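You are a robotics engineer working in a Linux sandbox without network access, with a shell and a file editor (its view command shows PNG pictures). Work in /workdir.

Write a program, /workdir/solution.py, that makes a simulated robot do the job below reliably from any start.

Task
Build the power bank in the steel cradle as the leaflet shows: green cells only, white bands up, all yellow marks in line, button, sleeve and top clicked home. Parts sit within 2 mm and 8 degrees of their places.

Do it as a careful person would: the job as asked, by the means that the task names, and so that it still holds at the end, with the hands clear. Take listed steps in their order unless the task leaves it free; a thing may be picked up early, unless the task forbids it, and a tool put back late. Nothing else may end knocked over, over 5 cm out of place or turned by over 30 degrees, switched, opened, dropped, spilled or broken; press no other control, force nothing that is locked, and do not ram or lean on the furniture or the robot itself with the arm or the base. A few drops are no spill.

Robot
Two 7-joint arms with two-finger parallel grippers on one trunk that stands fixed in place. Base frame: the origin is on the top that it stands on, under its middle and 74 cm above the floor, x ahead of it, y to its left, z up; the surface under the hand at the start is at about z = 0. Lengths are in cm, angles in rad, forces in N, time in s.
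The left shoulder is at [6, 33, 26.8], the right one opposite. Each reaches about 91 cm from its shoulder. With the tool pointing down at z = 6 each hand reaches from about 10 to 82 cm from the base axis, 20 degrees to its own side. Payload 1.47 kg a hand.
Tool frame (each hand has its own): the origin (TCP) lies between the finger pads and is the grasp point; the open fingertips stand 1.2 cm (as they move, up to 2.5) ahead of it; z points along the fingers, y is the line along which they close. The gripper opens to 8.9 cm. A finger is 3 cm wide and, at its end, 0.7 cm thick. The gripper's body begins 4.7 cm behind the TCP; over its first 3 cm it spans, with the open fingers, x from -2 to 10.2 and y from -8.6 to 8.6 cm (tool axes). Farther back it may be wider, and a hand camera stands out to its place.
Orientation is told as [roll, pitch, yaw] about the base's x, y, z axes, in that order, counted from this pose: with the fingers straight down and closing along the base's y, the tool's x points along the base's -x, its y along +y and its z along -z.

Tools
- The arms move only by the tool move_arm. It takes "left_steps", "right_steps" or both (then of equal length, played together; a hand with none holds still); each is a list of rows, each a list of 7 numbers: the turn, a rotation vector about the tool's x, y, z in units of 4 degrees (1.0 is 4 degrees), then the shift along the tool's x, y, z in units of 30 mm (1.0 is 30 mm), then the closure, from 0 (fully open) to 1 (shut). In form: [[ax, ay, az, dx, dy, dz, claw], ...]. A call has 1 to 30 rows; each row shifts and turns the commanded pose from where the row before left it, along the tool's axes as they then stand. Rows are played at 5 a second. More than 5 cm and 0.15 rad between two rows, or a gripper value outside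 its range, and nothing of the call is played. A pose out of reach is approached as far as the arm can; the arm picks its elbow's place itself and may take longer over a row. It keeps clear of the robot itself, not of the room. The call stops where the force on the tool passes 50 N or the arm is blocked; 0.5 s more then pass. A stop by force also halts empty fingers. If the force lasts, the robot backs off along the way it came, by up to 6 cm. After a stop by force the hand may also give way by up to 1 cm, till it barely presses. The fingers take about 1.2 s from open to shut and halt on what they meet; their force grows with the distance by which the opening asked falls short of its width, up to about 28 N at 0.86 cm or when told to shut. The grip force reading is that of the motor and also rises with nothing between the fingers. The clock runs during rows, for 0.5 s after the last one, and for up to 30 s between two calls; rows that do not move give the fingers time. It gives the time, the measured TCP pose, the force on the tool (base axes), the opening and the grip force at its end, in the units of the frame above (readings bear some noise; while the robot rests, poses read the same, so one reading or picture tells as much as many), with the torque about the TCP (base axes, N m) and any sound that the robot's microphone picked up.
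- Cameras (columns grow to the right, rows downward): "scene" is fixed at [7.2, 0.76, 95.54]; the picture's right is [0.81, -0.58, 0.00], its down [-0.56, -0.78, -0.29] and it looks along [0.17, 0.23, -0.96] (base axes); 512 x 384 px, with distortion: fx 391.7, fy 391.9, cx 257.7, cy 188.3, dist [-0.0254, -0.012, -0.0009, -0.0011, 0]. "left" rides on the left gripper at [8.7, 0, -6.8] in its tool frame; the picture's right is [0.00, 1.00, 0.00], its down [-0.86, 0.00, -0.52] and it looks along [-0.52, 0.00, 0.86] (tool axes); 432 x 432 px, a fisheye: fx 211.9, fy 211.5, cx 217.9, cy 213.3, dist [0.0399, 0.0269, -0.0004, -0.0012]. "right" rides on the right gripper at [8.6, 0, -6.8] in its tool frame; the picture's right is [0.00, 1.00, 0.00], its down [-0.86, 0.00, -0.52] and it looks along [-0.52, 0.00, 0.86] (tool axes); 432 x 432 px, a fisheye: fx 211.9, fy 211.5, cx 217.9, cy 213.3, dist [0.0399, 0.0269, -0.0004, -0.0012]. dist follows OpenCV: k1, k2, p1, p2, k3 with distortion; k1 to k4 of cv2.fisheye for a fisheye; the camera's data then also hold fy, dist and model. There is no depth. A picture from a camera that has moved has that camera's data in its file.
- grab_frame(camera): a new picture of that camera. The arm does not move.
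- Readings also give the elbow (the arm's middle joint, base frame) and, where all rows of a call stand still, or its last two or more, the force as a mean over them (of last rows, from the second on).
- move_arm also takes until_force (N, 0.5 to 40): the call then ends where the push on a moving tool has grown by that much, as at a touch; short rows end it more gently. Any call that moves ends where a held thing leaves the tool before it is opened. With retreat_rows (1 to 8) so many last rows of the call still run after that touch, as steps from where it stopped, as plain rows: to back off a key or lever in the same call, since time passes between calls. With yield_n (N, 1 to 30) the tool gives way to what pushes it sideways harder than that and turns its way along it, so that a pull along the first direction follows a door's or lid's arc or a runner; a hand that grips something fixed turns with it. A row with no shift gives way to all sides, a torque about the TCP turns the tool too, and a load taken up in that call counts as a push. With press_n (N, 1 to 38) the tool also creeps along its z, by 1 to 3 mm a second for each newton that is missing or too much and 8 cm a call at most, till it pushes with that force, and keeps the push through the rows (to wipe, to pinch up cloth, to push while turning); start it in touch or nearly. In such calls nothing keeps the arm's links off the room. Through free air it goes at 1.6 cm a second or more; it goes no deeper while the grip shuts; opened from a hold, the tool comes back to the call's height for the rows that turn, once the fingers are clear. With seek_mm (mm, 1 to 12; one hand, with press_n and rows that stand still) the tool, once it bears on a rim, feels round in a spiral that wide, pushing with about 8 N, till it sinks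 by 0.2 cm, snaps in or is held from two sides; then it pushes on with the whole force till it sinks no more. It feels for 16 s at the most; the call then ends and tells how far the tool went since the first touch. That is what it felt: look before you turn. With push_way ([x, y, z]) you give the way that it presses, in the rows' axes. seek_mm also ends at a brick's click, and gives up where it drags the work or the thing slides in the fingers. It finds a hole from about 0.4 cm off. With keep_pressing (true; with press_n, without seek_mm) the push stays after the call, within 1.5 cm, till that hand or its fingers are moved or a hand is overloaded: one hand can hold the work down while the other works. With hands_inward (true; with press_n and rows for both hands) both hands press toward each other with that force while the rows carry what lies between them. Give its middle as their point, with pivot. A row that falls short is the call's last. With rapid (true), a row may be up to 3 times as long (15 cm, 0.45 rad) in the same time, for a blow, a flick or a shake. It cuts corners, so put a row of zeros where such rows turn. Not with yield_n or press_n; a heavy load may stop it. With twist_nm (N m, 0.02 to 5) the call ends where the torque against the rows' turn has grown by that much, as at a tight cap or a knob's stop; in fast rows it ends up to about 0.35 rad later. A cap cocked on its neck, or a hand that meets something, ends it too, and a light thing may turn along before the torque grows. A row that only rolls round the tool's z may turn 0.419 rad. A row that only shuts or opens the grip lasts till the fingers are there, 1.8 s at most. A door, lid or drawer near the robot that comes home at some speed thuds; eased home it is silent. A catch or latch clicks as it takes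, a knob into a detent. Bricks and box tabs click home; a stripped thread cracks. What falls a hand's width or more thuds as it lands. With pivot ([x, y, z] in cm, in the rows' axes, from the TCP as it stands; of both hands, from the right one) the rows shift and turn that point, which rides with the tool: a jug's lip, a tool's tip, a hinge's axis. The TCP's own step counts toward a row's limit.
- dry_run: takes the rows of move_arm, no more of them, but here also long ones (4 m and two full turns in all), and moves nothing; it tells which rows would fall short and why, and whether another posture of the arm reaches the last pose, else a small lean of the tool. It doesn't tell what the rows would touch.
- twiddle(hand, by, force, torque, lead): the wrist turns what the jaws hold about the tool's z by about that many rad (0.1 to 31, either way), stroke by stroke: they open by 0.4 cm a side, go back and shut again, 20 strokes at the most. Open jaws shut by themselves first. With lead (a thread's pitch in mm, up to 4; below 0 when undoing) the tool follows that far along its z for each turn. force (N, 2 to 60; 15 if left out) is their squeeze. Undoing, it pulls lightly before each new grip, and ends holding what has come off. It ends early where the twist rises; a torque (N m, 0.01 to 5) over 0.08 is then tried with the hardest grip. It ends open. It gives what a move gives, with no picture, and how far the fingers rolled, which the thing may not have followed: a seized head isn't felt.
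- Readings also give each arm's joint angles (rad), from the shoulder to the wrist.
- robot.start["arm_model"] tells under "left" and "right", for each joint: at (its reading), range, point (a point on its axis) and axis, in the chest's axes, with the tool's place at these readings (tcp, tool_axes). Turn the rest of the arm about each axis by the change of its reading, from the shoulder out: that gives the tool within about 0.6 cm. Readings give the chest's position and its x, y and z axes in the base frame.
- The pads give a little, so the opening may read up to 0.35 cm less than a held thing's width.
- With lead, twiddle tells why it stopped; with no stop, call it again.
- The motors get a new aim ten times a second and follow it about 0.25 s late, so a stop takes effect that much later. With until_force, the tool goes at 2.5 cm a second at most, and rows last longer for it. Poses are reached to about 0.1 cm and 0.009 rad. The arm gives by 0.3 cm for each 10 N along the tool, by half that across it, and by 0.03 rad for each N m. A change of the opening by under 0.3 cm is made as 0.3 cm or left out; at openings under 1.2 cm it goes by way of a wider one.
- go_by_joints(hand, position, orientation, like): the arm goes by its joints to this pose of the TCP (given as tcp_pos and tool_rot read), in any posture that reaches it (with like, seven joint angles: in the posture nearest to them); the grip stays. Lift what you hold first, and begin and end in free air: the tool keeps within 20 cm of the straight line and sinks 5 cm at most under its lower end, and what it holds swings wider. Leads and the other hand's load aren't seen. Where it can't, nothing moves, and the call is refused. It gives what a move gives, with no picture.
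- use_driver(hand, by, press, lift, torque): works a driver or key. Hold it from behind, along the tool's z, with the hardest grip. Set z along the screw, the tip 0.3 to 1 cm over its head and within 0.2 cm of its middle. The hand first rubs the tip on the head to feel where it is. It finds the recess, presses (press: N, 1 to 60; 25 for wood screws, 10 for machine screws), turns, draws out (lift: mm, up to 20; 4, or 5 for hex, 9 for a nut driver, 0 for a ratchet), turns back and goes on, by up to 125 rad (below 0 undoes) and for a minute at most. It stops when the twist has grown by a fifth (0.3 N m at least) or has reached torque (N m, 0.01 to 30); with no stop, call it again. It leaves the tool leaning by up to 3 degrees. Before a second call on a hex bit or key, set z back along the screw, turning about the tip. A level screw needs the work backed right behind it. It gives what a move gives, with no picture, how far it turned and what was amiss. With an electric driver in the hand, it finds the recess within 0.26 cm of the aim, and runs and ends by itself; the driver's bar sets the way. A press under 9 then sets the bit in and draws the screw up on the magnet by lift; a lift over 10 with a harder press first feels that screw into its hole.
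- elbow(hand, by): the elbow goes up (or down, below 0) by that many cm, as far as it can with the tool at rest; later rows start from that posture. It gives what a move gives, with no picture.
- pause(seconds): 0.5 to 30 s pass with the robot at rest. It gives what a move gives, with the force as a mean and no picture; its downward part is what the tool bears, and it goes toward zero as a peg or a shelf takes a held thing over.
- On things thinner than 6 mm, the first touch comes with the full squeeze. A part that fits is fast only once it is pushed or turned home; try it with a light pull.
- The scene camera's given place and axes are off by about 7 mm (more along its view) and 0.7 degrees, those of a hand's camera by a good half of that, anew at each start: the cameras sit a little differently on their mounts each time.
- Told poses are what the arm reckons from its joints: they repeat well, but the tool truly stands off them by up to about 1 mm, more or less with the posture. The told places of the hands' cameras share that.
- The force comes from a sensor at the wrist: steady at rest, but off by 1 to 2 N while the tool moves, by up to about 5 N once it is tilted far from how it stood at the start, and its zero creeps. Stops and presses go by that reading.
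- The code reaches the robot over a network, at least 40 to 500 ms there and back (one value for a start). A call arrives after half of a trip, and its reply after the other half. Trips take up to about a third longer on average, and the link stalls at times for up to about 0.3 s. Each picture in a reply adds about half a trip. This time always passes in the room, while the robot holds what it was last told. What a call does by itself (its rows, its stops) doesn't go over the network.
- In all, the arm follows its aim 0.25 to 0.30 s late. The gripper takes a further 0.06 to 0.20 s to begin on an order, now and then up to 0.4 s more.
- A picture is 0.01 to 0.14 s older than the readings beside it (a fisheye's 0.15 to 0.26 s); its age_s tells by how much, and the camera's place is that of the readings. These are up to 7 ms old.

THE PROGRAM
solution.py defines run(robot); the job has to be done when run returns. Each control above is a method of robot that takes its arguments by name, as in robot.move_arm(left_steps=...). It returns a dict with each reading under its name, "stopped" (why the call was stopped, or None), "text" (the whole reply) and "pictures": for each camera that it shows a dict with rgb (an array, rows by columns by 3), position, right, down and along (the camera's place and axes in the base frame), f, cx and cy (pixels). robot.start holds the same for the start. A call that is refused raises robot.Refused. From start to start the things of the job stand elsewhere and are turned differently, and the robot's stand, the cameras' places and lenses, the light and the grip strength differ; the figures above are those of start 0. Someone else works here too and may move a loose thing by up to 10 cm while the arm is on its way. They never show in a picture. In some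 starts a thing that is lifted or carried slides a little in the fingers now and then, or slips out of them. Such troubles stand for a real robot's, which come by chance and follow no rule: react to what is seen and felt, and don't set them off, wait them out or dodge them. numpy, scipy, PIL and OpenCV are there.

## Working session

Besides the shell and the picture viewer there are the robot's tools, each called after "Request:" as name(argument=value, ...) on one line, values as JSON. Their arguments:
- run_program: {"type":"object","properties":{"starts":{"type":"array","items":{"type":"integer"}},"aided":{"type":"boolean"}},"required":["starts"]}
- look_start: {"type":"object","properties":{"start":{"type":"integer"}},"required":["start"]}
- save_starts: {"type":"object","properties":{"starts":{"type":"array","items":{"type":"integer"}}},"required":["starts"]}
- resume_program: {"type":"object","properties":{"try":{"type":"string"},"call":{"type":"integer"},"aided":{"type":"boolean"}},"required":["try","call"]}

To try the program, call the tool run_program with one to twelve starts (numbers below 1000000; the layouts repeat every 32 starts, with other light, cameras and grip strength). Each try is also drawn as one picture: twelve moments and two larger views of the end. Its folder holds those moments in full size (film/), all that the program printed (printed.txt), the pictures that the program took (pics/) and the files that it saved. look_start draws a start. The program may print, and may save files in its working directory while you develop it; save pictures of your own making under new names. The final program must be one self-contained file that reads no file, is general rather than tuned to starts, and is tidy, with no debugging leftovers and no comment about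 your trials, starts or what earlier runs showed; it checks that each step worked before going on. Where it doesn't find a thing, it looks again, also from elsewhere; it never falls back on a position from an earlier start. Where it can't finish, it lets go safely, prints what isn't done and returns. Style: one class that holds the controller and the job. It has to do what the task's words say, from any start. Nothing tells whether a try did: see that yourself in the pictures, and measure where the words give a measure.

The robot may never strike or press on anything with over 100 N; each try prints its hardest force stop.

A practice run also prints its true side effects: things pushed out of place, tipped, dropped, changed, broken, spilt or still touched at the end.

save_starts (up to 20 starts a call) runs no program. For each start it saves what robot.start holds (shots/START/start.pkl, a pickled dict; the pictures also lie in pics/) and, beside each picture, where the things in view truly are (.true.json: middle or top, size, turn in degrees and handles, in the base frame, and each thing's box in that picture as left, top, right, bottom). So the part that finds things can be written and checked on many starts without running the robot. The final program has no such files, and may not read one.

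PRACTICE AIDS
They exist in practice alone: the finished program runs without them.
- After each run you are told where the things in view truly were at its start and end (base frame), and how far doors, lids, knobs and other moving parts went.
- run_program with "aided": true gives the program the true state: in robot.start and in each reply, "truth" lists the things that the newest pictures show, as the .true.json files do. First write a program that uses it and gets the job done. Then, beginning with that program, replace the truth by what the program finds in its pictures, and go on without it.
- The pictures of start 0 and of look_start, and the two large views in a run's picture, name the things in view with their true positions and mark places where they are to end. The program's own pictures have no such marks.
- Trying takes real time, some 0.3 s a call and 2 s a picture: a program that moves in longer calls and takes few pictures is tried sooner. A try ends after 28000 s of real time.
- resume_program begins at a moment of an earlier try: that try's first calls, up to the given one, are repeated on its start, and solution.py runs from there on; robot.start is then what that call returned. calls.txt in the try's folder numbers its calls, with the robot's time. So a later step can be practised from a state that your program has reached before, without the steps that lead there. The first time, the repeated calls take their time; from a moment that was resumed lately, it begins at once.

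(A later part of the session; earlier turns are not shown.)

```bash
cd /workdir && cat src/m5.py dev.py gaps.py dg.py rp.py cover.py
```

```text
    # ------------------------------------------------------------------ moving a part elsewhere

    def free_spots(self, thing):
        """Places on the table that are seen to be free and are easy to reach, best first."""
        room = self.box_gaps(self.patches + UP, self.surroundings(0, ignore=[thing]))
        reaches = [np.linalg.norm(self.patches - arm.foot, axis=1) for arm in self.arms.values()]
        own = np.linalg.norm(self.patches - self.arms[self.hand].foot, axis=1)
        x, y, _ = apply(inverse(self.stack[0].pose), self.patches).T
        worth = (np.minimum(room, 8) - 0.4 * np.maximum(32 - np.min(reaches, axis=0), 0)
                 - 0.3 * np.maximum(own - 62, 0) - 0.3 * np.maximum(-14 - x, 0) - 0.3 * np.maximum(y - 6, 0)
                 - 0.08 * np.linalg.norm(self.patches - self.middle(thing), axis=1) - 5 * self.unseen)
        worth[(room < 4) | (y < -28) | (y > 12) | (x > 15)] = -np.inf
        spots = []
        while len(spots) < 12 and np.isfinite(worth.max()):
            spots.append(self.patches[worth.argmax()])
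            worth[np.linalg.norm(self.patches - spots[-1], axis=1) < 5] = -np.inf
        return spots

    def putting_plans(self, thing, held, posture):
        """Ways down to free spots for a part so held, best first; held.stand is how it is to stand."""
        world = self.surroundings(held.width + 1.4, ignore=[thing])
        for spot in self.free_spots(thing):
            plans = []
            for yaw in np.arange(12) * np.pi / 6:
                tool = self.resting(held.kind, flat_pose(0, 0, yaw) @ held.stand, spot) @ inverse(held.in_hand)
                height = max(self.headroom(tool, held.width, self.load_of(held)), self.headroom(tool, held.width + 1.4))
                plan = self.plan_way(self.way_down(tool, height), world, posture)
                if plan and plan.room > 0.5:
                    plan.tool = tool
                    plans.append(plan)
            yield from sorted(plans, key=lambda plan: plan.cost)[:2 if held.stand[2, 2] > 0.3 else 8]

    def prospect(self, thing, step):
        """The room, up to 1 cm, for the grip that a part would need next; -1 if there is none."""
        if thing.pose[2, 2] > 0.95:
            grips = self.with_either_hand(self.building_grip, thing, step)
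        elif thing.pose[2, 2] > 0.3:  # let go, it tips over onto its foot
            return 1
        else:
            grips = filter(None, (self.plan_grip(thing, option.tool, option.width)
                                  for option in self.leaning_grips(thing)[:12] if option.turn))
        return max((min(grip.room, 1) for grip in grips), default=-1)

    def put_down(self, step):
        """Sets the held part down on a free spot from which it can be built in, if there is one."""
        held, plans = self.held, []
        for plan in self.putting_plans(held, held, self.joints()):
            self.held = None
            plans.append((self.prospect(Record(kind=held.kind, pose=plan.tool @ held.in_hand), step), plan))
            self.held = held
            if plans[-1][0] == 1:
                break
        if not plans:
            raise Setback(f"there is no free spot for the {held.kind.name}")
        plan = max(plans, key=lambda entry: entry[0])[1]
        self.go(plan)
        self.feel_down(pose(1.2 * UP) @ plan.tool, 0.8)
        self.feel_down(pose(-0.5 * UP) @ plan.tool, 0.15)
        held.pose, held.sightings, self.held = self.tool() @ held.in_hand, [], None
        self.set_fingers(held.width + 1.4)
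        self.call("pause", seconds=1.0)
        self.rise()
        self.lose(held, 4.0)
        self.look()

    def level_closings(self, thing):
        """Level directions along which the fingers could close on a part.

        Each comes with the part's width there, the point to aim at and how low the tips may go.
        """
        kind, (x, y, z) = thing.kind, thing.pose[:3, :3].T
        aim = apply(thing.pose, np.add(kind.hold, 0.5 * UP) if z[2] > 0.95 else kind.middle)
        if kind.round and abs(z[2]) > 0.7:
            ways = [(spin(z, angle) @ x, kind.width, aim, 0) for angle in np.arange(12) * np.pi / 12]
        elif kind.round:
            ways = [(np.cross(z, UP) / np.linalg.norm(z[:2]), kind.width, aim, 0), (z, kind.height, aim, 0)]
        elif kind is BOARD and z[2] > 0.95:  # across the sockets, a finger has to stay above the switch
            ways = [(x, kind.width, aim, 0), (y, 1.5, aim + 0.4 * UP, 0.95)]
        elif kind is BOARD:
            ways = [(x, 3.8, aim, 0), (y, 3.8, aim, 0)]
        else:
            ways = [(x, kind.width, aim, 0), (y, kind.width, aim, 0), (z, kind.height, aim, 0)]
        return [(side * way, *rest) for way, *rest in ways for side in (1, -1) if abs(way[2]) < 0.3]

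    def leaning_grips(self, thing):
        """Grips that lean this way or that, each with a turn toward upright, best first."""
        kind, up, grips = thing.kind, thing.pose[:3, 2], []
        upright = up[2] > 0.95
        tips_over = 0.6 < kind.height / kind.width < 1.4
        for closing, width, aim, floor in self.level_closings(thing):
            down = np.cross(closing, np.cross(closing, UP)) / np.linalg.norm(closing[:2])
            straight = pose(aim, np.column_stack([np.cross(closing, down), closing, down]))
            needed = 0 if upright or abs(closing @ up) > 0.5 else np.arctan2(np.cross(up, UP) @ closing, up[2])
            turns = {0.0, *(np.sign(needed) * min(abs(needed), most) for most in (1.92, 1.75, np.pi / 2, 1.1 if tips_over else np.pi / 2))}
            shifts = (0, 1.4, -1.4) if upright and width > 4 else (0,)
            for turn, lean, shift in itertools.product(turns, np.radians(np.arange(-40, 71, 10)), shifts):
                stand, found = pose(turn=closing * turn) @ pose(turn=thing.pose[:3, :3]), []
                for beside in (0, 0.5, -0.5, 0.9, -0.9, 1.2, -1.2) if -0.72 < lean + turn < 1.33 else ():
                    tool = straight @ pose((shift, 0, 0), (0, lean, 0)) @ pose((beside, 0, 0))
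                    put = self.resting(kind, stand, (0, 0, 0)) @ inverse(thing.pose) @ tool
                    depth = min(0.8, *((T[2, 3] - 1.5 * abs(T[2, 0]) - 0.12 - floor) / -T[2, 2] for T in (tool, put)))
                    worth = (4 * abs(turn) - 0.6 * beside ** 2 - 0.4 * abs(shift) - floor
                             - max(0, -lean, -lean - turn) - 0.5 * max(0, lean, lean + turn))
                    if depth > 0.1:
                        found.append((worth + 3 * min(depth, 0.5), depth, tool))
                if found:
                    worth, deepest, tool = max(found, key=lambda entry: entry[0])
                    for depth in {deepest, min(deepest, 0.2)}:
                        grips.append(Record(worth=worth - 3 * (min(deepest, 0.5) - min(depth, 0.5)), width=width, stand=stand, turn=turn,
                                            tool=inverse(thing.pose) @ tool @ pose((0, 0, depth - tip_ahead(width)))))
        return sorted(grips, key=lambda grip: -grip.worth)

    def turning_grip(self, thing):
        """The best grip by which this hand can move a part to a free spot, nearer to upright."""
        grips = []
        for option in self.leaning_grips(thing):
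            if sum(grip.worth > option.worth - 0.2 for grip in grips) > 3:
                break
            put = self.resting(thing.kind, option.stand, (0, 0, 0)) @ option.tool
            body = self.hand_spheres(option.width + 1.4)[0]
            clear = (apply(put, body[:, :3])[:, 2] - body[:, 3]).min() > 0.5
            grip = clear and self.plan_grip(thing, option.tool, option.width)
            if grip:
                grip.stand = option.stand
                grip.worth = option.worth - grip.cost / 4 - 1.5 * max(0, 1 - grip.room)
                grips.append(grip)
        for grip in sorted(grips, key=lambda grip: -grip.worth)[:8]:
            held = Record(kind=thing.kind, width=grip.width, in_hand=inverse(grip.tool), stand=grip.stand)
            if next(self.putting_plans(thing, held, grip.plan.posture), None):
                return grip

    def pulling_grip(self, thing):
        """The best way for the shut fingertips to draw a low part out of a tight spot."""
        points = apply(thing.pose, thing.kind.hull)
        top, middle = points[:, 2].max(), self.middle(thing)
        if top > 2:
            return None
        ways = spin(UP, np.arange(16) * np.pi / 8)[:, :, 0]
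        paths = middle + ways[:, None] * np.linspace(0, 5, 6)[:, None]
        gaps = self.box_gaps(paths, self.surroundings(0, ignore=[thing]))
        for arm in self.arms.values():
            gaps = np.minimum(gaps, np.linalg.norm(paths - arm.foot, axis=2) - 7)
        free = gaps[:, 1:].min(1) > np.minimum(np.linalg.norm(points - middle, axis=1).max() + 0.3, gaps[:, 0])
        free &= (gaps[:, -1] > gaps[:, 0] + 1) & (apply(inverse(self.stack[0].pose), paths[:, -1])[:, 1] > -32)
        face, grips = points[points[:, 2] > top - 0.05], []
        for i in sorted(np.flatnonzero(free), key=lambda i: -gaps[i, -1])[:3]:
            spot = face.mean(0) + ways[i] * max(0, 0.3 * np.ptp(face @ ways[i]) - 0.4)
            for yaw, lean in itertools.product(np.arange(12) * np.pi / 6, np.radians((-35, -15, 15, 35, 55))):
                tool = pose(spot) @ flat_pose(0, 0, yaw) @ pose(turn=TOOL_DOWN) @ pose(turn=(0, lean, 0))
                tool = tool @ pose((1.4 * np.sign(lean), 0, -tip_ahead(0)))
                grip = self.plan_grip(thing, inverse(thing.pose) @ tool, 0, 5 * ways[i])
                if grip:
                    grip.worth = -1.5 + 0.2 * gaps[i, -1] - grip.cost / 4 - 1.5 * max(0, 1 - grip.room)
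                    grips.append(grip)
        return max(grips, key=lambda grip: grip.worth, default=None)

    def pull(self, thing, grip):
        """Draws a part over the table, pressing lightly on its top, and looks where it has gone."""
        goal = self.approach(thing, grip, 0)
        self.feel_down(pose(-0.8 * UP) @ goal, 0.15)
        rows = self.still(4) + self.rows(pose(grip.pull) @ self.tool(), 0.4)
        self.play(rows, press_n=3, push_way=(-self.tool()[2, :3]).tolist())
        self.rise()
        self.lose(thing, 6.0)
        self.set_fingers(7.0)
        self.look()


NAMES={'steel cradle':'cradle','black cell shell':'shell','green cell':'cell','white contact cap':'cap','blue charge board':'board','orange button':'button','teal sleeve':'sleeve','black top cap':'top'}
class Dev(PowerBankBuilder):
    def __init__(self,robot):
        super().__init__(robot); self.log=[]; self.truth=robot.start.get('truth',[]); self.ncall=0; self.npic=0
    def loc(self,p): return apply(inverse(self.stack[0].pose),p) if self.stack else np.array(p)
    def say(self,*a): print('[%d t%.0f p%d]'%(self.ncall,self.state['t'],self.npic),*a)
    def call(self,control,**a):
        try: r=super().call(control,**a)
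        except self.robot.Refused as e:
            self.log.append((control,a,None)); self.say('REFUSED',control,e,self.joints(),np.array(a.get('like',[]))); raise
        self.ncall+=1; self.log.append((control,a,r))
        if control=='grab_frame': self.truth=r.get('truth',[]); self.npic+=1
        ex=[l.split('; the commanded')[0][:170] for l in r['text'].split('\n') if not l.startswith(('left_','right_','t:','chest','left joints','truth','picture','head pan'))]
        ex=[e for e in ex if e and not e.startswith(('paused','forces'))]
        if control!='grab_frame' and (r.get('stopped') or 'heard' in r['text'] or 'press_n' in a):
            self.say('   ',control,{k:v for k,v in a.items() if k in('press_n','seek_mm')} or '','tcp',self.loc(self.tool()[:3,3]),'foot %.2f'%self.foot_height() if self.held else '','F',self.reading('ft_force'),'op',self.opening(),[e.replace('the force on the tool changed by as much as was asked','touch') for e in ex])
        return r
    def err(self,thing):
        c=[t for t in self.truth if NAMES.get(t['name'])==thing.kind.name]
        if not c: return ''
        m=apply(thing.pose,[0,0,c[0]['size'][2]/2] if c[0]['tilt']<30 else thing.kind.middle); t=min(c,key=lambda t:np.linalg.norm(m-t['centre']))
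        dy=np.degrees(wrap(yaw_of(thing.pose)-np.radians(t['yaw'])))
        if thing.kind.round: dy=0
        if thing.kind is SLEEVE: dy=(dy+45)%90-45
        return '%s err %s %.1f tilt %.0f/%d'%(thing.kind.name,self.loc(m)-self.loc(t['centre']),dy,np.degrees(np.arccos(np.clip(thing.pose[2,2],-1,1))),t['tilt'])
    def look_for(self,*a):
        t0=time.process_time(); r=super().look_for(*a)
        self.say('look_for',len(a[0]),r,self.loc(self.tool()[:3,3]),'lack',[k.name for k in self.lacking()],'n',len(self.loose),'cpu %.1f'%(time.process_time()-t0)); return r
    def lose(self,thing,*a): self.say('LOSE',thing.kind.name,self.loc(self.middle(thing)),len(thing.sightings),self.err(thing)); super().lose(thing,*a)
    def take(self,thing,grip):
        self.say('== take',self.hand,self.err(thing),self.loc(self.middle(thing)),'cost %.1f room %.1f tries %d'%(grip.cost,grip.room,grip.tries)); super().take(thing,grip)
    def pull(self,thing,grip):
        self.say('== pull',self.hand,self.err(thing),self.loc(self.middle(thing)),'cost %.1f room %.1f'%(grip.cost,grip.room),grip.pull); super().pull(thing,grip)
        self.say('  pulled',[(self.loc(t['centre']),t['tilt']) for t in self.truth if NAMES.get(t['name'])==thing.kind.name])
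    def gauge_held(self,view,spread):
        b=self.held.in_hand.copy(); r=super().gauge_held(view,spread); self.held.pose=self.tool()@self.held.in_hand
        self.say('  held s%.2f'%r,self.held.in_hand[:3,3]-b[:3,3],np.degrees(b[:3,:3]@turn_between(b,self.held.in_hand)),self.err(self.held)); return r
    def gauge_stack(self,view,step):
        b=self.seat_of(step); super().gauge_stack(view,step); g=next(t for t in self.stack if t.kind is step.on)
        self.say('  stack',self.loc(self.seat_of(step)[:3,3])[:2],'moved',(self.loc(self.seat_of(step)[:3,3])-self.loc(b[:3,3]))[:2],self.err(g))
    def shows_seated(self,view,step):
        t=self.stack[-1]; r=super().shows_seated(view,step); o=self.others(t)
        s=self.fit(view,[t],pose(self.middle(t)),[0.05,0.05,0.3,0.05,0.05,1e-4],o)
        self.say('  DONE',r,self.err(t),'sup %.2f'%s.support if s else None,s and s.change,'fill %.2f %.2f'%self.filled(view,t,o)); return r
    def change_hands(self): super().change_hands(); self.say('HAND',self.hand)
    def turning_grip(self,thing):
        t0=time.process_time(); g=super().turning_grip(thing)
        if g:
            T=thing.pose@g.tool; P=g.stand@g.tool
            self.say('  turning',self.hand,self.err(thing),'lean %.0f -> %.0f'%(np.degrees(np.arcsin(T[2,0])),np.degrees(np.arcsin(P[2,0]))),'w',g.width,'worth %.1f room %.1f q5 %.1f'%(g.worth,g.room,g.plan.posture[4]),'cpu %.1f'%(time.process_time()-t0))
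        else: self.say('  turning NONE',self.hand,self.err(thing),self.loc(self.middle(thing)),'cpu %.1f'%(time.process_time()-t0))
        return g
    def put_down(self,step):
        k=self.held.kind; super().put_down(step); self.say('  put down',self.loc(self.tool()[:3,3]),[(self.loc(t['centre']),t['tilt']) for t in self.truth if NAMES.get(t['name'])==k.name])
    def route(self,a,b,w):
        t0=time.process_time(); p=super().route(a,b,w)
        if p is None or len(p)>2:
            T=self.tools_at(np.vstack([np.linspace(x,y,10) for x,y in zip(p,p[1:])])) if p else None
            self.say('  route',p and len(p),'zmax %.0f lean %.0f'%(T[:,2,3].max(),np.degrees(np.arccos(np.clip(-T[:,2,2],-1,1))).max()) if p else '','cpu %.1f'%(time.process_time()-t0))
        return p


def run(robot):
    global time
    import pickle,time,traceback
    np.set_printoptions(precision=2,suppress=True,linewidth=200)
    import sys; out=sys.stdout; sys.stdout=open('dev.txt','w',buffering=1)
    j=Dev(robot)
    try: j.build()
    except Exception: print(traceback.format_exc())
    j.say('END',len(j.stack),'cpu %.0f'%time.process_time(),'MB',__import__('resource').getrusage(0).ru_maxrss//1024,'mount',j.mounts['left'][:3,3])
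    pickle.dump((robot.start,j.log),open('log.pkl','wb')); sys.stdout.close(); sys.stdout=out
    print('stack',len(j.stack),'setbacks',open('dev.txt').read().count('Setback:'))
from rp import *
def setup(run):
    m=module('solution.py'); start,log=logof(run); j=m.Dev(Fake(start,log,0)); j.say=lambda *a:None; return m,j,log
def spheres(m,j,hand,q,op):
    arm=j.arms[hand]; L=j.links(arm,np.array([q]))[0]
    own=np.array([[*m.apply(L[i],s[:3]),s[3]] for i,s in zip(arm.link,arm.spheres)])
    b,p=j.hand_spheres(op); T=L[7]@arm.tool; g=np.vstack([b,p]); names=[f'L{i}' for i in arm.link]+['G%s'%np.round(s[:3]).astype(int) for s in b]+['pad']*len(p)
    g[:,:3]=m.apply(T,g[:,:3]); return np.vstack([own,g]),names,np.r_[arm.link,[7]*len(g)]
def report(m,j,hand,q,op,qo=None,top=4):
    S,N,K=spheres(m,j,hand,q,op); out=[]
    D=np.linalg.norm(S[:,None,:3]-S[:,:3],axis=2)-S[:,None,3]-S[:,3]
    for a in range(3,8):
        for b in range(a-2):
            if (a,b)in((7,5),(7,4)) or a-b>2:
                d=np.where((K[:,None]==a)&(K==b),D,99); i,k=np.unravel_index(d.argmin(),d.shape); out.append((d[i,k],f'{N[i]}-{N[k]} z{S[k,2]:.0f}'))
    F=np.vstack([m.beads(*c) for c in m.MAST_CAPSULES]); FN=['mast']*len(F)
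    if qo is not None:
        O,ON,_=spheres(m,j,m.OTHER[hand],qo,8.8); F=np.vstack([F,O]); FN+=['o'+n for n in ON]
    D=np.linalg.norm(S[:,None,:3]-F[:,:3],axis=2)-S[:,None,3]-F[:,3]
    for a in range(2,8):
        d=np.where((K[:,None]==a),D,99); i,k=np.unravel_index(d.argmin(),d.shape); out.append((d[i,k],f'{N[i]}-{FN[k]} z{F[k,2]:.0f}'))
    return '  '.join('%.1f %s'%o for o in sorted(out)[:top])
if __name__=='__main__':
    m,j,log=setup('019_start254'); qo=[0.527, -0.494, -0.319, 1.73, -0.155, 1.881, -2.948]
    for q,op in (([2.442,-0.721,-0.262,2.983,-0.264,1.398,-0.07],5.85),([1.995,-0.801,-0.833,3.021,0.169,1.22,-1.768],4.45),([2.265,-0.846,-0.771,2.981,0.098,1.162,-1.239],4.45),([1.79,-0.48,-1.05,2.96,0.39,1.35,-2.53],4.45),([1.06,-0.39,-0.7,2.8,0.83,0.07,1.72],5),([0.69,-0.48,-0.36,2.76,0.73,0.36,1.94],5),([1.1,-0.33,-0.6,2.76,1.52,-0.29,2.06],5)):
        print(report(m,j,'left',q,op,qo)); S,N,K=spheres(m,j,'left',q,op); print('    ',S[K==4][[0,-1],:3].ravel(),S[K==5][[0,-1],:3].ravel())
    for q in ([1.18,0.7,0.18,1.4,0.24,1.15,1.21],[0.92,0.77,0.55,1.41,-0.03,1.13,1.37],[0.902,0.681,0.374,1.567,0.297,1.279,0.946],[1.302,0.386,0.136,1.281,0.094,1.236,1.302]):
        print(report(m,j,'right',q,5.85,[0.375,-0.476,-0.232,1.735,-0.106,1.868,1.681]))
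    n=0
    for c,a,r in log:
        if r and c=='move_arm' and 'meet the robot' in r['text']:
            print('blocked',report(m,j,'left',r['left_joint angles'],r['left_opening'],r['right_joint angles']))
import sys,glob,re
for d in sorted(sum((glob.glob(f'runs/{a}*') for a in sys.argv[1:]),[])):
    try: L=open(d+'/dev.txt').read().split('\n')
    except OSError: print(d,'no log'); continue
    print('###',d[5:]); last=None; n=0
    for l in L:
        keep=any(k in l for k in ('Setback','LOSE','turning','put down','pull','END','Error','not seen','proud','seek','File "','REFUSED','leant','HAND','DONE False')) or ('stopped' in l and 'touch' not in l and 'left the tool' not in l)
        m=re.search(r'(held|stack|DONE|take).* err \[([^\]]*)\] (\S+) tilt (\d+)/(\d+)',l)
        if m:
            e=[abs(float(x)) for x in m[2].split()]; keep|=max(e)>0.22 or abs(float(m[3]))>3 or abs(int(m[4])-int(m[5]))>3
        m=re.search(r'held s(\S+) \[([^\]]*)\]',l)
        if m: keep|=max(abs(float(x)) for x in m[2].split())>0.25
        if keep:
            if l==last: n+=1; continue
            if n: print('   x',n); n=0
            print(l[:175]); last=l
import os; os.environ['OMP_NUM_THREADS']='1'; os.environ['OPENBLAS_NUM_THREADS']='1'
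import pickle,time,sys,glob,importlib.util
import numpy as np,cv2
cv2.setNumThreads(1); np.set_printoptions(precision=2,suppress=True,linewidth=200)
def module(path='solution.py'):
    spec=importlib.util.spec_from_file_location('sol',path); m=importlib.util.module_from_spec(spec); sys.modules['sol']=m; spec.loader.exec_module(m); m.time=time; return m
class Stop(Exception): pass
class Fake:
    class Refused(Exception): pass
    def __init__(s,start,log,upto): s.start=start; s.log=log; s.i=0; s.upto=upto
    def __getattr__(s,name):
        def f(**a):
            if s.i>=min(s.upto,len(s.log)): raise Stop('end')
            c,b,r=s.log[s.i]
            if c!=name: raise Stop(f'diverged at {s.i}: {name} vs {c}')
            s.i+=1
            if r is None: raise s.Refused("refused")
            return r
        return f
def logof(run): return pickle.load(open(glob.glob(f'runs/*{run}*/log.pkl')[-1],'rb'))
def replay(run,upto=9999,path='solution.py',quiet=True,hook=None):
    m=module(path); start,log=logof(run); j=m.Dev(Fake(start,log,upto))
    if quiet: j.say=lambda *a:None
    if hook: hook(m,j)
    try: j.build()
    except Stop as e: print('stop:',e)
    return m,j
def crop(rgb,uv,half=None,size=300,gamma=.7,dots=True):
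    c=((uv.max(0)+uv.min(0))/2); h=half or np.ptp(uv,axis=0).max()/2+14; z=size/(2*h)
    M=np.array([[z,0,size/2-z*c[0]],[0,z,size/2-z*c[1]]],float)
    im=cv2.warpAffine((255*(np.clip(rgb,0,255)/255.)**gamma).astype(np.uint8),M,(size,size),flags=cv2.INTER_CUBIC)
    if dots:
        for p in uv@M[:,:2].T+M[:,2]: cv2.circle(im,(int(p[0]*8),int(p[1]*8)),8,(255,0,0),-1,shift=3)
    return im
def overlay(j,v,things,others=(),**k):
    P,a=j.shown_edges(v,things,others)
    if not len(P): P=np.array([j.middle(things[0])])
    return crop(v.rgb,j.project(v,P),**k)
def sheet(ims,n,name='v/a.png'):
    ims=ims+[ims[0]*0]*(-len(ims)%n); cv2.imwrite(name,np.vstack([np.hstack(ims[i:i+n]) for i in range(0,len(ims),n)])[...,::-1])
def label(im,s): cv2.putText(im,s,(3,14),0,.45,(255,255,0),1); return im
"""offline planning harness"""
import rp,pickle,sys,time,numpy as np
from lay import things
m=rp.module(); globals().update({k:v for k,v in vars(m).items() if not k.startswith('__')})
KN={k.name:k for k in PARTS}
def cradle_of(s):
    T=things(s)
    for t in T:
        if t['name']=='steel cradle': return flat_pose(*t['centre'][:2],np.radians(t['yaw']))
    t=[t for t in T if t['name']=='bench meter'][0]
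    return flat_pose(*t['centre'][:2],np.radians(t['yaw']))@flat_pose(-40.5,-13.5)
class Sim(m.PowerBankBuilder):
    def put(s,q,hand=None):
        h=hand or s.hand; T=s.tools_at(q,h)[0]
        s.state[h+'_joint angles']=list(q); s.state[h+'_tcp_pos']=T[:3,3]; s.state[h+'_tool_rot']=Rotation.from_matrix(T[:3,:3]@TOOL_DOWN).as_euler('xyz')
    def travel(s,goal,world):
        if s.routes and s.route(s.joints(),goal,world) is None: raise Setback('no route')
        s.put(goal)
def setup(s,routes=False,parts=True):
    j=Sim(rp.Fake(pickle.load(open(f'shots/{s}/start.pkl','rb')),[],0)); j.routes=routes
    C=cradle_of(s); j.stack=[Record(kind=CRADLE,pose=C,seat=np.eye(4),sightings=[])]
    T=things(s); lf=[t for t in T if 'leaflet' in t['name']]
    j.fixtures=[Record(kind=BENCH,pose=C),Record(kind=LEAFLET,pose=C@flat_pose(0,15.5)@pose(turn=(-LEAFLET_LEAN,0,0)))]
    j.loose=[Record(kind=KN[m.NAMES[t['name']]],pose=flat_pose(*t['centre'][:2],np.radians(t['yaw'])),sightings=[]) for t in T if parts and m.NAMES.get(t['name']) in KN]
    patches=j.ground(3.0).reshape(-1,3); x,y,_=apply(inverse(C),patches).T
    j.patches=patches[((y<15)|(x>22))&(np.maximum(abs(x),abs(y))>5)&((abs(x-18)>2.5)|(abs(y+3.5)>11))]; j.unseen=np.zeros(len(j.patches))
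    j.hand=max(j.arms,key=lambda h:np.linalg.norm(j.arms[h].foot-C[:3,3]))
    j.arms[j.hand].rest=j.plan_rest(); j.change_hands(); j.arms[j.hand].rest=j.plan_rest()
    j.views_taken={'left':9,'right':9}
    return j
def L(j,p): return apply(inverse(j.stack[0].pose),p)
def desc(g,t):
    T=t.pose@g.tool; return '%s lean %.0f room %.1f q5 %.1f worth %.1f'%(g.hand,np.degrees(np.arcsin(T[2,0])),g.room,g.plan.posture[4],g.worth)
def play(j,t,st,out):
    j.find=lambda k:t
    def take(thing,g):
        j.go(g.plan); j.g=g
        j.loose=[x for x in j.loose if x is not thing]
        j.held=Record(kind=thing.kind,width=g.width,in_hand=inverse(g.tool)@g.spin,stand=g.stand,tries=g.tries)
    j.take=take
    def pull(thing,g): j.go(g.plan); j.g=g; thing.pose=pose(g.pull)@thing.pose
    j.pull=pull
    def feel(goal,*a):
        q=j.joints()[None]; T=j.tool()
        for u in np.linspace(0,1,5): q,_=j.follow(q,pose(T[:3,3]*(1-u)+u*goal[:3,3],goal[:3,:3]))
        j.put(q[0])
    j.feel_down=feel; j.set_fingers=j.call=j.look=lambda *a,**k:None; j.rise=lambda *a:feel(pose(8.5*UP)@j.tool())
    def lose(h,*a): j.new=h
    j.lose=lose; h0=j.hand
    for n in range(4):
        t0=time.time(); r='%s at %s base %s:'%(t.kind.name,L(j,t.pose[:3,3])[:2],t.pose[:2,3])
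        try:
            j.fetch(st); g=j.g
            if g.pull is not None: out.append(r+' PULL '+desc(g,t)+str(g.pull)); continue
            if n or not g.tries or g.hand!=h0 or g.room<0.8: out.append(r+(' direct ' if g.tries else ' MOVE ')+desc(g,t)+' %.0fs'%(time.time()-t0))
            if g.tries:
                j.go(j.plan_seating(st,j.held,j.joints())); j.held=None; return
            j.others(); j.put_down(st); t=j.new; t.pose[2,3]+=0.5; j.loose.append(t); j.find=lambda k:t
        except Setback as e: out.append(r+' FAIL '+str(e)); j.held=None; j.loose=[x for x in j.loose if x is not t]; return
if __name__=='__main__':
  for s in map(int,sys.argv[1:]):
    j=setup(s,True); t0=time.time(); out=[]
    for st in STEPS:
        c=[t for t in j.loose if t.kind is st.kind]
        if c: play(j,c[0],st,out)
        else: out.append('unseen '+st.kind.name)
        j.stack.append(Record(kind=st.kind,pose=j.seat_of(st),seat=st.seat,sightings=[]))
    print(s,j.stack[0].pose[:2,3],'%.0fs'%(time.time()-t0),'rests',*[j.tools_at(j.arms[h].rest,h)[0][:3,3] for h in j.arms],*['\n    '+o for o in out],flush=True)
```

```bash
cd /workdir && cat src/m0b.py src/m2.py src/m3.py
```

```text
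def prism(x, y, low, high, half_x, half_y=None, corner=0.0):
    """An upright solid whose outline is a rounded rectangle, with points along that outline."""
    half = np.array([half_x, half_y or half_x])
    angles = np.concatenate([np.linspace(0, np.pi / 2, 10) + k * np.pi / 2 for k in range(4)])
    quarter = np.repeat([(1, 1), (-1, 1), (-1, -1), (1, -1)], 10, axis=0)
    ring = (x, y) + quarter * (half - corner) + corner * np.c_[np.cos(angles), np.sin(angles)]
    closed = np.vstack([ring, ring[:1]])
    run = np.r_[0, np.cumsum(np.linalg.norm(np.diff(closed, axis=0), axis=1))]
    count = int(np.clip(run[-1] / 0.25, 12, 90))
    spots = (np.arange(count) + 0.5) * run[-1] / count
    outline, ahead = (np.column_stack([np.interp(s, run, axis) for axis in closed.T])
                      for s in (spots, spots + 0.01))
    sides = np.c_[np.cos(np.arange(16) * np.pi / 8), np.sin(np.arange(16) * np.pi / 8)]
    return Record(middle=np.array([x, y, (low + high) / 2]), half=np.r_[half, (high - low) / 2],
                  low=low, high=high, ring=ring, outline=outline, along=(ahead - outline) / 0.01,
                  normals=np.vstack([np.c_[sides, np.zeros(16)], UP, -UP]),
                  limits=np.r_[(sides @ ring.T).max(1), high, -low])


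def disc(x, y, low, high, radius):
    return prism(x, y, low, high, radius, corner=radius)


def flat(x, y, z, half_x, half_y=None, corner=0.0):
    """An outline drawn on a level face."""
    return prism(x, y, z, z, half_x, half_y, corner)

    # ------------------------------------------------------------------ pictures

    def view_of(self, picture, hand):
        """A hand camera's picture, with what the fits need to know of it."""
        axes = np.transpose([picture["right"], picture["down"], picture["along"]])
        rgb = cv2.GaussianBlur(picture["rgb"].astype(np.float32), (0, 0), 0.7)
        robot = np.vstack([self.body_spheres("left"), self.body_spheres("right"),
                           *(beads(*capsule) for capsule in MAST_CAPSULES)])
        robot = robot[np.linalg.norm(robot[:, :3] - picture["position"], axis=1) > robot[:, 3] + 2]
        view = Record(hand=hand, rgb=rgb, size=np.array(rgb.shape[1::-1]), robot=robot,
                      lens=picture["dist"],
                      told=pose(picture["position"], Rotation.from_matrix(axes).as_matrix()),
                      focal=np.array([picture["f"], picture["fy"]]),
                      middle=np.array([picture["cx"], picture["cy"]]))
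        gx, gy = cv2.Sobel(rgb, -1, 1, 0) / 8, cv2.Sobel(rgb, -1, 0, 1) / 8
        slopes = np.array([np.linalg.norm(gx * np.cos(a) + gy * np.sin(a), axis=2)
                           for a in np.arange(8, dtype=np.float32) * np.float32(np.pi / 8)])
        usual = cv2.GaussianBlur(slopes.max(0), (0, 0), 2.5) + 2 * np.median(slopes.max(0))
        view.edges = np.clip((slopes - np.roll(slopes, 4, 0)) / usual, 0, 1).astype(np.float16)
        return view

    def camera(self, view):
        return view.told @ self.mounts[view.hand]

    def project(self, view, points):
        """Pixels of points given in the base frame."""
        local = apply(inverse(self.camera(view)), points)
        radius = np.linalg.norm(local[..., :2], axis=-1) + 1e-9
        angle = np.arctan2(radius, local[..., 2])
        bent = angle * np.polyval([*view.lens[::-1], 1], angle ** 2)
        return view.middle + view.focal * local[..., :2] * (bent / radius)[..., None]

    @staticmethod
    def sample(image, pixels):
        """An image's values between its pixels."""
        pixels = np.clip(pixels, 0, np.array(image.shape[1::-1]) - 1.001)
        x, y = np.moveaxis(pixels.astype(int), -1, 0)
        u, v = np.moveaxis(pixels % 1, -1, 0).reshape(2, *x.shape, *[1] * (image.ndim - 2))
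        return ((1 - v) * ((1 - u) * image[y, x] + u * image[y, x + 1])
                + v * ((1 - u) * image[y + 1, x] + u * image[y + 1, x + 1]))

    def in_sight(self, view, points, things, margin=-0.04):
        """Which points lie in the picture, hidden neither by the robot nor by those things."""
        eye, pixels = self.camera(view)[:3, 3], self.project(view, points)
        seen = ((pixels > 4) & (pixels < view.size - 5)).all(1)
        angles = (pixels - view.middle) / view.focal
        seen &= (np.linalg.norm(angles, axis=1) < 1.12) & (angles[:, 1] < 0.62)  # lens rim, palm
        ways, centres = points[seen] - eye, view.robot[:, :3] - eye
        dots, squares = ways @ centres.T, (ways ** 2).sum(1, keepdims=True)
        share = np.clip(dots / squares, 0, 1)
        gaps = (centres ** 2).sum(1) - 2 * share * dots + share ** 2 * squares
        clear = (gaps > (1.12 * view.robot[:, 3] + 0.06) ** 2).all(1)
        for thing in things:
            into = inverse(thing.pose)
            for solid in thing.kind.solids:
                outside = solid.normals @ apply(into, eye) - solid.limits - margin
                rates = ways @ (solid.normals @ into[:3, :3]).T + 1e-12
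                enter = np.where(rates < 0, -outside / rates, 0).max(1)
                clear &= enter > np.where(rates > 0, -outside / rates, 1).min(1)
        seen[seen] = clear
        return seen

    def edges_of(self, view, thing):
        """Points on a thing's edges as this view has them, and the way each edge runs."""
        eye, kind = apply(inverse(thing.pose), self.camera(view)[:3, 3]), thing.kind
        points, ways = [], []
        for shape in kind.solids + kind.lines + kind.marks:
            for z in {shape.high, shape.low if shape.half[2] > 0.1 else shape.high}:
                points.append(np.insert(shape.outline, 2, z, axis=1))
                ways.append(np.insert(shape.along, 2, 0, axis=1))
            heights = np.arange(shape.low + 0.15, shape.high - 0.1, 0.25)
            bearing = np.angle((shape.ring - eye[:2]) @ [1, 1j] / ((shape.middle - eye) @ [1, 1j, 0]))
            if np.ptp(bearing) < 2.5:
                for side in shape.ring[[bearing.argmin(), bearing.argmax()]]:
                    points.append(np.c_[np.tile(side, (len(heights), 1)), heights])
                    ways.append(np.tile(UP, (len(heights), 1)))
        return apply(thing.pose, np.vstack(points)), np.vstack(ways) @ thing.pose[:3, :3].T

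    def shown_edges(self, view, things, others):
        """The visible edge points of things, and the direction across each edge in the picture."""
        points, ways = (np.vstack(x) for x in zip(*(self.edges_of(view, t) for t in things)))
        seen = self.in_sight(view, points, [*things, *others])
        points, ways = points[seen], ways[seen]
        across = (self.project(view, points + 0.01 * ways) - self.project(view, points))[:, ::-1]
        return points, across * [1, -1] / (np.linalg.norm(across, axis=1, keepdims=True) + 1e-12)

    def pixel_rates(self, view, points, frame):
        """How the pixels of points change as the points shift along and turn about a frame."""
        pixels, axes = self.project(view, points), frame[:3, :3].T
        moves = [*axes, *(np.cross(axis, points - frame[:3, 3]) for axis in axes)]
        return np.stack([self.project(view, points + 1e-4 * m) - pixels for m in moves], -1) / 1e-4

    def find_edges(self, view, pixels, across, reach):
        """How far across from each pixel the picture has an edge, and how clear that is (0..1)."""
        steps = np.arange(-4, 4.1, 0.5)
        spots = pixels[:, None] + steps[:, None] * across[:, None]
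        along = across[:, None, ::-1] * [1, -1]
        profile = sum(self.sample(view.rgb, spots + k * along) for k in (-1.2, 0, 1.2)) / 3
        slope = np.linalg.norm(profile[:, 2:] - profile[:, :-2], axis=2)
        before, at, after = slope[:, :-2], slope[:, 1:-1], slope[:, 2:]
        peaks = (at > before) & (at >= after) & (at > 0.3 * slope.max(1, keepdims=True))
        offsets = steps[2:-2] + 0.25 * (after - before) / np.maximum(2 * at - before - after, 1e-6)
        best = (peaks * at * np.exp(-0.5 * (offsets / reach) ** 2)).argmax(1)
        chosen = np.arange(len(pixels)), best
        found = peaks[chosen]
        return np.where(found, offsets[chosen], 0), found * np.clip(at[chosen] / 8 - 0.4, 0, 1)

    def fit(self, view, things, frame, spread, others=()):
        """Moves things as one, about a frame and within a spread, till their edges fit the view.

        Returns the move, the share of edge points that the picture bears out, and those points.
        """
        total, prior = np.zeros(6), np.diag(1 / np.square(spread))
        for reach in (2.0, 1.5, 1.0, 1.0, 0.8):
            move = frame @ pose(total[:3], total[3:]) @ inverse(frame)
            moved = [Record(kind=t.kind, pose=move @ t.pose) for t in things]
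            points, across = self.shown_edges(view, moved, others)
            if len(points) < 10:
                return None
            pixels = self.project(view, points)
            offsets, clear = self.find_edges(view, pixels, across, reach)
            rates = np.einsum("ni,nij->nj", across, self.pixel_rates(view, points, move @ frame))
            step, left = np.zeros(6), offsets
            for _ in range(3):
                weights = clear / (1 + (1.5 * left / reach) ** 2) ** 2
                normal = rates.T * weights @ rates
                step = np.linalg.solve(normal + prior, rates.T * weights @ offsets - prior @ total)
                left = offsets - rates @ step
            total += step
        move = frame @ pose(total[:3], total[3:]) @ inverse(frame)
        return Record(view=view, move=move, change=total, across=across, weights=weights,
                      pixels=pixels + offsets[:, None] * across, count=len(points),
                      points=apply(inverse(moved[0].pose), points),
                      support=np.mean(np.minimum(2 * clear, 1) * (np.abs(left) < 0.8)))

    def adjust(self, things):
        """Corrects the cameras' mounts and the things' places so that all sightings agree."""
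        hands = list(self.mounts)
        size = 6 * len(hands) + 3 * len(things)
        for scale in (3.0, 1.5, 0.8, 0.6):
            normal, pull = 1e-3 * np.eye(size), np.zeros(size)
            for i, mount in enumerate(self.mounts.values()):
                own = np.arange(6 * i, 6 * i + 6)
                normal[own, own] = 1 / MOUNT_SPREAD ** 2
                pull[own] = -np.r_[mount[:3, 3], turn_between(np.eye(4), mount)] / MOUNT_SPREAD ** 2
            for i, thing in enumerate(things):
                for seen in thing.sightings:
                    view, points = seen.view, apply(thing.pose, seen.points)
                    offsets = ((seen.pixels - self.project(view, points)) * seen.across).sum(1)
                    rates = np.concatenate([
                        -self.pixel_rates(view, points, self.camera(view)),
                        self.pixel_rates(view, points, pose(thing.pose[:3, 3]))[..., [0, 1, 5]]], 2)
                    rates = np.einsum("ni,nij->nj", seen.across, rates)
                    weights = seen.weights / (1 + (offsets / scale) ** 2) * min(1, 60 / seen.count)
                    own = np.r_[6 * hands.index(view.hand) + np.arange(6),
                                6 * len(hands) + 3 * i + np.arange(3)]
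                    normal[np.ix_(own, own)] += rates.T * weights @ rates
                    pull[own] += rates.T * weights @ offsets
            step = np.linalg.solve(normal, pull)
            for hand, change in zip(hands, step[:6 * len(hands)].reshape(-1, 6)):
                self.mounts[hand] = self.mounts[hand] @ pose(change[:3], change[3:])
            for thing, (x, y, yaw) in zip(things, step[6 * len(hands):].reshape(-1, 3)):
                turned = flat_pose(0, 0, yaw * (not thing.kind.round or thing.pose[2, 2] ** 2 < 0.5))
                thing.pose = pose(thing.pose[:3, 3] + (x, y, 0), (turned @ thing.pose)[:3, :3])

    # ------------------------------------------------------------------ finding things

    def others(self, *apart):
        """All that stands on the bench or is in the hand, apart from these things."""
        things = [*self.fixtures, *self.stack, *self.loose]
        if self.held:
            self.held.pose = self.tool() @ self.held.in_hand
            things.append(self.held)
        return [thing for thing in things if all(thing is not t for t in apart)]

    def ground(self, spacing):
        """A grid over the part of the table where things may lie."""
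        frame, spans = np.eye(4), ((8, 80), (-65, 65))
        if self.stack:
            frame, spans = self.stack[0].pose, ((-27.5, 32), (-38, 26))
        xs, ys = np.meshgrid(*(np.arange(*span, spacing) for span in spans))
        return apply(frame, np.stack([xs, ys, 0 * xs], -1))

    def read_colours(self, view):
        """Gives a view each pixel's brightness, redness and blueness relative to the table."""
        logs = np.log(view.rgb + 8)
        shades = np.stack([logs.mean(2), logs[..., 0] - logs[..., 1], logs[..., 2] - logs[..., 1]], 2)
        spots = self.ground(1.5).reshape(-1, 3)
        spots = spots[np.linalg.norm(spots - view.told[:3, 3], axis=1) < 1.8 * view.told[2, 3] + 8]
        spots = spots[self.in_sight(view, spots, self.others())]
        if len(spots) > 40:
            seen = self.sample(shades, self.project(view, spots))
            low, high = np.percentile(seen[:, 2], (5, 25))
            table = np.median(seen[(seen[:, 2] >= low) & (seen[:, 2] <= high)], axis=0)
            alike = (np.abs(seen - table) < (0.6, 0.05, 0.05)).all(1)
            self.table_colour[view.hand] = np.median(seen[alike], axis=0) if alike.any() else table
        table = self.table_colour.get(view.hand, np.median(shades, (0, 1)))
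        view.shades = (shades - table).astype(np.float32)

    @staticmethod
    def coloured(view, kind):
        return cv2.inRange(view.shades, *map(tuple, kind.colour.T.tolist())).astype(np.float32) / 255

    @staticmethod
    def resting(kind, turn, spot):
        """The pose, so turned, with the thing's middle over a spot and its foot at its level."""
        lowest = (kind.hull @ turn[:3, :3].T)[:, 2].min()
        return pose(np.subtract(spot, [*(turn[:3, :3] @ kind.middle)[:2], lowest]), turn[:3, :3])

    @staticmethod
    def middle(thing):
        return apply(thing.pose, thing.kind.middle)

    def distance(self, view, thing):
        return np.linalg.norm(self.middle(thing) - self.camera(view)[:3, 3])

    def filled(self, view, thing, others):
        """How much of a thing's inside is in sight, and how much of that has its colour."""
        inner = apply(thing.pose, thing.kind.inner)
        seen = self.in_sight(view, inner, others)
        bare = seen & self.in_sight(view, inner, [Record(kind=thing.kind.cover, pose=thing.pose)])
        share = self.sample(self.coloured(view, thing.kind), self.project(view, inner[bare]))
        return seen.mean(), min(1.0, share.mean() / thing.kind.fill) if len(share) > 4 else 0.5

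    def spills(self, view, thing):
        """How much of a rim just outside a thing's outline still has the thing's colour."""
        outline = self.project(view, apply(thing.pose, thing.kind.hull)).astype(np.float32)
        inside = np.zeros(view.rgb.shape[:2], np.uint8)
        cv2.fillConvexPoly(inside, np.rint(cv2.convexHull(outline)).astype(np.int32), 1)
        near, far = (cv2.dilate(inside, np.ones((k, k), np.uint8)) for k in (7, 13))
        return self.coloured(view, thing.kind)[far > near].mean() if inside.any() else 1.0

    def match(self, view, kind, poses, reach, others):
        """The thing that fits the view best, each pose being shifted over the table within reach."""
        colour, last = self.coloured(view, kind), view.size - 1
        distance = np.linalg.norm(poses[0][:3, 3] - self.camera(view)[:3, 3])
        steps = np.arange(0, reach, max(distance / 190, reach / (14 if len(poses) > 1 else 28)))
        shifts = np.array(list(itertools.product(np.r_[-steps[:0:-1], steps], repeat=2)))
        found = []
        for guess in poses:
            edge, across = self.shown_edges(view, [Record(kind=kind, pose=guess)], others)
            inner = apply(guess, kind.inner[::3])
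            inner = inner[self.in_sight(view, inner, others)]
            if len(edge) < 12 or len(inner) < 4:
                continue
            edge, across = edge[::1 + len(edge) // 110], across[::1 + len(edge) // 110]
            points = np.vstack([edge, inner])
            rates = self.pixel_rates(view, points, np.eye(4))[..., :2]
            pixels = self.project(view, points) + (rates @ shifts.T).transpose(2, 0, 1)
            x, y = np.clip(np.rint(pixels), 0, last).astype(int).transpose(2, 0, 1)
            way = np.rint(np.arctan2(across[:, 1], across[:, 0]) * 8 / np.pi).astype(int) % 8
            score = view.edges[way, y[:, :len(edge)], x[:, :len(edge)]].mean(1, dtype=np.float32)
            score += 0.5 * np.minimum(colour[y[:, len(edge):], x[:, len(edge):]].mean(1) / kind.fill, 1)
            found.append((score.max(), flat_pose(*shifts[score.argmax()]) @ guess))
        best = None
        for _, guess in sorted(found, key=lambda entry: -entry[0])[:2]:
            thing = Record(kind=kind, pose=guess, sightings=[], misses=0)
            frame = pose(self.middle(thing))
            upright = kind.round and abs(guess[2, 2]) > 0.7
            seen = self.fit(view, [thing], frame, [0.3, 0.3, 0.02, 0.003, 0.003, 1e-4 if upright else 0.08], others)
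            if seen:
                x, y, *_, yaw = seen.change
                thing.pose = frame @ flat_pose(x, y, yaw) @ inverse(frame) @ guess
                thing.sightings, thing.fill = [seen], self.filled(view, thing, others)[1]
                thing.quality = seen.quality = seen.support / kind.clear * min(1.0, thing.fill / 0.8)
                best = thing if best is None or thing.quality > best.quality else best
        return best

    def track(self, view, thing):
        """Adds a sighting of a known thing, or notes that it has been moved or is gone."""
        others, distance = self.others(thing), self.distance(view, thing)
        shown, fill = self.filled(view, thing, others)
        if shown < 0.3 or distance > 55:
            return
        settled = self.views_taken[view.hand] > 3 and len(thing.sightings) > 1
        plain = shown > 0.7 and distance < 35 and thing.kind is not CRADLE
        for reach in (0.25, 1.0) if settled else (2.0,):
            found = self.match(view, thing.kind, [thing.pose], reach, others)
            if found and found.sightings[0].support * min(1, 0.45 + found.fill) > 0.65 * thing.kind.clear:
                break
        else:
            thing.misses += plain * (1 if fill > 0.4 else 3)
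            if thing.misses >= min(3, 1 + len(thing.sightings)):
                self.lose(thing)
            return
        if settled and np.linalg.norm(self.middle(found) - self.middle(thing)) > 0.25 + 0.015 * distance:
            if not plain:
                return
            self.landmarks.append(Record(**vars(thing)))
            thing.sightings, thing.pose = [], found.pose
        thing.sightings, thing.misses = thing.sightings[-7:] + found.sightings, 0

    def lose(self, thing, radius=9.0):
        """Forgets where a thing is, and marks the table round its last place as worth a look."""
        self.loose = [t for t in self.loose if t is not thing]
        if len(thing.sightings) > 1:
            self.landmarks.append(thing)
            self.tumbled.add(thing.kind.name)
        gaps = np.linalg.norm(self.patches[:, :2] - self.middle(thing)[:2], axis=1)
        self.unseen = np.maximum(self.unseen, 0.03 + np.exp(-0.5 * (gaps / radius) ** 2))

    def likely_spots(self, view, kind, turn):
        """Places where the view has the colour of a thing so turned, and no known thing is."""
        extent = np.ptp(kind.hull @ turn[:3, :3].T, axis=0)
        ground, eye = self.ground(0.4), self.camera(view)[:3, 3]
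        near = np.linalg.norm(ground - eye, axis=2) < (70 if kind is CRADLE else 30 + 3 * extent.max())
        colour, votes = self.coloured(view, kind), np.zeros(near.shape, np.float32)
        heights = extent[2] * np.array([0.2, 0.5, 0.8] if extent[2] > 3 else [0.5])
        for height in heights:
            points = ground[near] + height * UP
            vote = self.sample(colour, self.project(view, points))
            behind = eye + (points[vote > 0] - eye) * eye[2] / (eye[2] - height)
            vote[vote > 0] *= (self.in_sight(view, points[vote > 0], self.fixtures[1:])
                               & self.in_sight(view, behind, self.others(*self.fixtures[1:]), 0.35))
            votes[near] += vote / len(heights)
        size = np.sqrt(extent[0] * extent[1]) / 0.4
        inside, around = (cv2.GaussianBlur(votes, (0, 0), k * size) for k in (0.3, 0.9))
        blobs = (inside - around) / kind.fill
        window = np.ones((2 * int(size / 2) + 3,) * 2, np.uint8)
        peaks = (blobs > 0.16) & (blobs == cv2.dilate(blobs, window))
        return ground[peaks][np.argsort(-blobs[peaks])][:kind.count + 2]

    def discover(self, view, kind):
        """New things of a kind that the view shows."""
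        found = []
        for turn, span in kind.rests[:None if kind.name in self.tumbled else 1]:
            yaws = np.arange(0, span, np.pi / 24) if span else [0.0]
            for spot in self.likely_spots(view, kind, turn):
                poses = [self.resting(kind, flat_pose(0, 0, yaw) @ turn, spot) for yaw in yaws]
                thing = self.match(view, kind, poses, 0.8 + 0.35 * np.ptp(kind.hull, axis=0).max(), self.others())
                if thing and self.filled(view, thing, self.others())[0] > 0.5:
                    thing.spill = self.spills(view, thing)
                    thing.quality -= max(0.0, thing.spill - 0.2) + 0.05 * (turn[2, 2] < 0.5)
                    found.append(thing)
        return found

    def overlap(self, a, b):
        """Whether either thing's middle part lies in the other."""
        def within(thing, other):
            points = apply(inverse(other.pose) @ thing.pose, thing.kind.inner)
            return any((points @ s.normals.T < s.limits + 0.1).all(1).any() for s in other.kind.solids)
        return within(a, b) or within(b, a)

    def evidence(self, view, thing, others):
        """How well a view bears out the signs of a thing in that pose; below 0 it belies them."""
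        total = 0.0
        for mark in thing.kind.signs:
            spots, beside = apply(thing.pose, mark.spots), apply(thing.pose, mark.beside)
            towards = self.camera(view)[:3, 3] - spots
            facing = (towards * (mark.normals @ thing.pose[:3, :3].T)).sum(1)
            width = mark.size * view.focal[0] * facing / (towards ** 2).sum(1)
            shown = self.in_sight(view, np.vstack([spots, beside]), [thing, *others])
            shown = shown.reshape(2, -1).all(0) & (width > 1.2) & (facing > 0.2 * np.linalg.norm(towards, axis=1))
            if shown.any():
                shades = [self.sample(view.shades, self.project(view, p[shown])) for p in (spots, beside)]
                contrast = np.median((shades[0] - shades[1]) @ mark.mix)
                total += np.clip(contrast - 1, -1, 1) * min(1.0, (width[shown].max() - 1.2) / 2)
        return total

    def orient(self, thing):
        """Picks, among the poses with the same outline, the one that the signs bear out."""
        twins, others = thing.kind.twins, self.others(thing)
        poses = [thing.pose @ twin for twin in twins]
        scores = np.array([sum(self.evidence(seen.view, Record(kind=thing.kind, pose=T), others)
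                               for seen in thing.sightings) for T in poses])
        scores += [0.6 * T[2, 2] * (abs(T[2, 2]) > 0.5) for T in poses]
        best = int(np.argmax(scores - 1e-3 * np.arange(len(twins))))
        thing.pose = poses[best]
        for seen in thing.sightings:
            seen.points = apply(inverse(twins[best]), seen.points)
        rivals = [i for i, T in enumerate(poses) if i != best
                  and (thing.pose[2, 2] > 0.9 or T[:3, 2] @ thing.pose[:3, 2] < 0)]
        thing.margin = scores[best] - max(scores[rivals], default=-9)
        thing.rivals = [poses[i] for i in rivals if scores[best] - scores[i] < 0.9]

    def place_leaflet(self, view):
        """Scores the leaflet's possible places by where the view shows paper and where table."""
        cradle = self.stack[0].pose
        spots = np.array(list(itertools.product(np.arange(-27, 30, 0.7), np.arange(12, 20, 0.4), [0])))
        seen = apply(cradle, spots)
        near = np.linalg.norm(seen - self.camera(view)[:3, 3], axis=1) < 45
        near &= self.in_sight(view, seen, self.others(*self.fixtures[1:]), 0.3)
        if near.any():
            shades = self.sample(view.shades, self.project(view, seen[near]))
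            paper = np.clip((shades[:, 2] - 0.06) / 0.04, -1, 1)
            eye = apply(inverse(cradle), self.camera(view)[:3, 3])
            for i, (y, yaw) in enumerate(self.leaflet_lines):
                into = inverse(flat_pose(0, y, yaw) @ pose(turn=(-LEAFLET_LEAN, 0, 0)))
                start, ends = apply(into, eye), apply(into, spots[near])
                behind = ends[:, 1] * start[1] < 0
                crossing = start[0] + (ends[behind, 0] - start[0]) * start[1] / (start[1] - ends[behind, 1])
                self.leaflet_scores[i] += (np.abs(crossing - self.leaflet_shifts[:, None]) < 21) @ paper[behind]
        line, shift = np.nonzero(self.leaflet_scores >= self.leaflet_scores.max() - 8)
        y, yaw = min(self.leaflet_lines[line].tolist())
        places = [flat_pose(0, y, yaw) @ flat_pose(x, 0) for x in {self.leaflet_shifts[shift.min()], self.leaflet_shifts[shift.max()]}]
        self.fixtures = [Record(kind=BENCH, pose=cradle)] + [
            Record(kind=LEAFLET, pose=cradle @ T @ pose(turn=(-LEAFLET_LEAN, 0, 0))) for T in places]

    def clearness(self, view, points, others):
        """How surely a view would show a small thing at each of these points (0..1)."""
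        gaps = np.linalg.norm(points - self.camera(view)[:3, 3], axis=1)
        return self.in_sight(view, points, others) * np.clip((40 - gaps) / 14, 0, 0.85)

    def study(self, view):
        """Brings all that is known of the bench up to date with a new view."""
        self.views_taken[view.hand] += 1
        self.read_colours(view)
        if self.stack:
            self.track(view, self.stack[0])
        else:
            found = [thing for thing in self.discover(view, CRADLE) if thing.quality > 0.7]
            for thing in found:
                self.orient(thing)
            found = [thing for thing in found if thing.margin > 0.5]
            if not found:
                return
            self.stack = [max(found, key=lambda thing: thing.quality)]
            self.stack[0].seat = np.eye(4)
            patches = self.ground(3.0).reshape(-1, 3)
            x, y, _ = apply(inverse(self.stack[0].pose), patches).T
            self.patches = patches[((y < 15) | (x > 22)) & (np.maximum(abs(x), abs(y)) > 5) & ((abs(x - 18) > 2.5) | (abs(y + 3.5) > 11))]
            self.unseen = np.exp(-0.5 * (np.linalg.norm(self.patches - self.stack[0].pose[:3, 3], axis=1) / 20) ** 2)
        self.place_leaflet(view)
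        for thing in list(self.loose):
            self.track(view, thing)
        wanted = [k for k in PARTS if sum(t.kind is k for t in self.others(*self.loose)) < k.count]
        found = [thing for thing in self.loose if len(thing.sightings) < 2 and thing.sightings[-1].view is not view]
        self.loose = [thing for thing in self.loose if all(thing is not t for t in found)]
        found += [thing for k in wanted for thing in self.discover(view, k)]
        for thing in sorted(found, key=lambda thing: -thing.quality):
            if thing.quality > 0.7 and not any(self.overlap(thing, t) for t in self.others()):
                self.loose.append(thing)
        self.adjust([self.stack[0], *self.loose, *self.landmarks])
        for thing in [self.stack[0], *self.loose]:
            if thing.sightings[-1].view is view and (thing.kind is not CRADLE):
                self.orient(thing)
        self.unseen *= 1 - self.clearness(view, self.patches, self.others())
```

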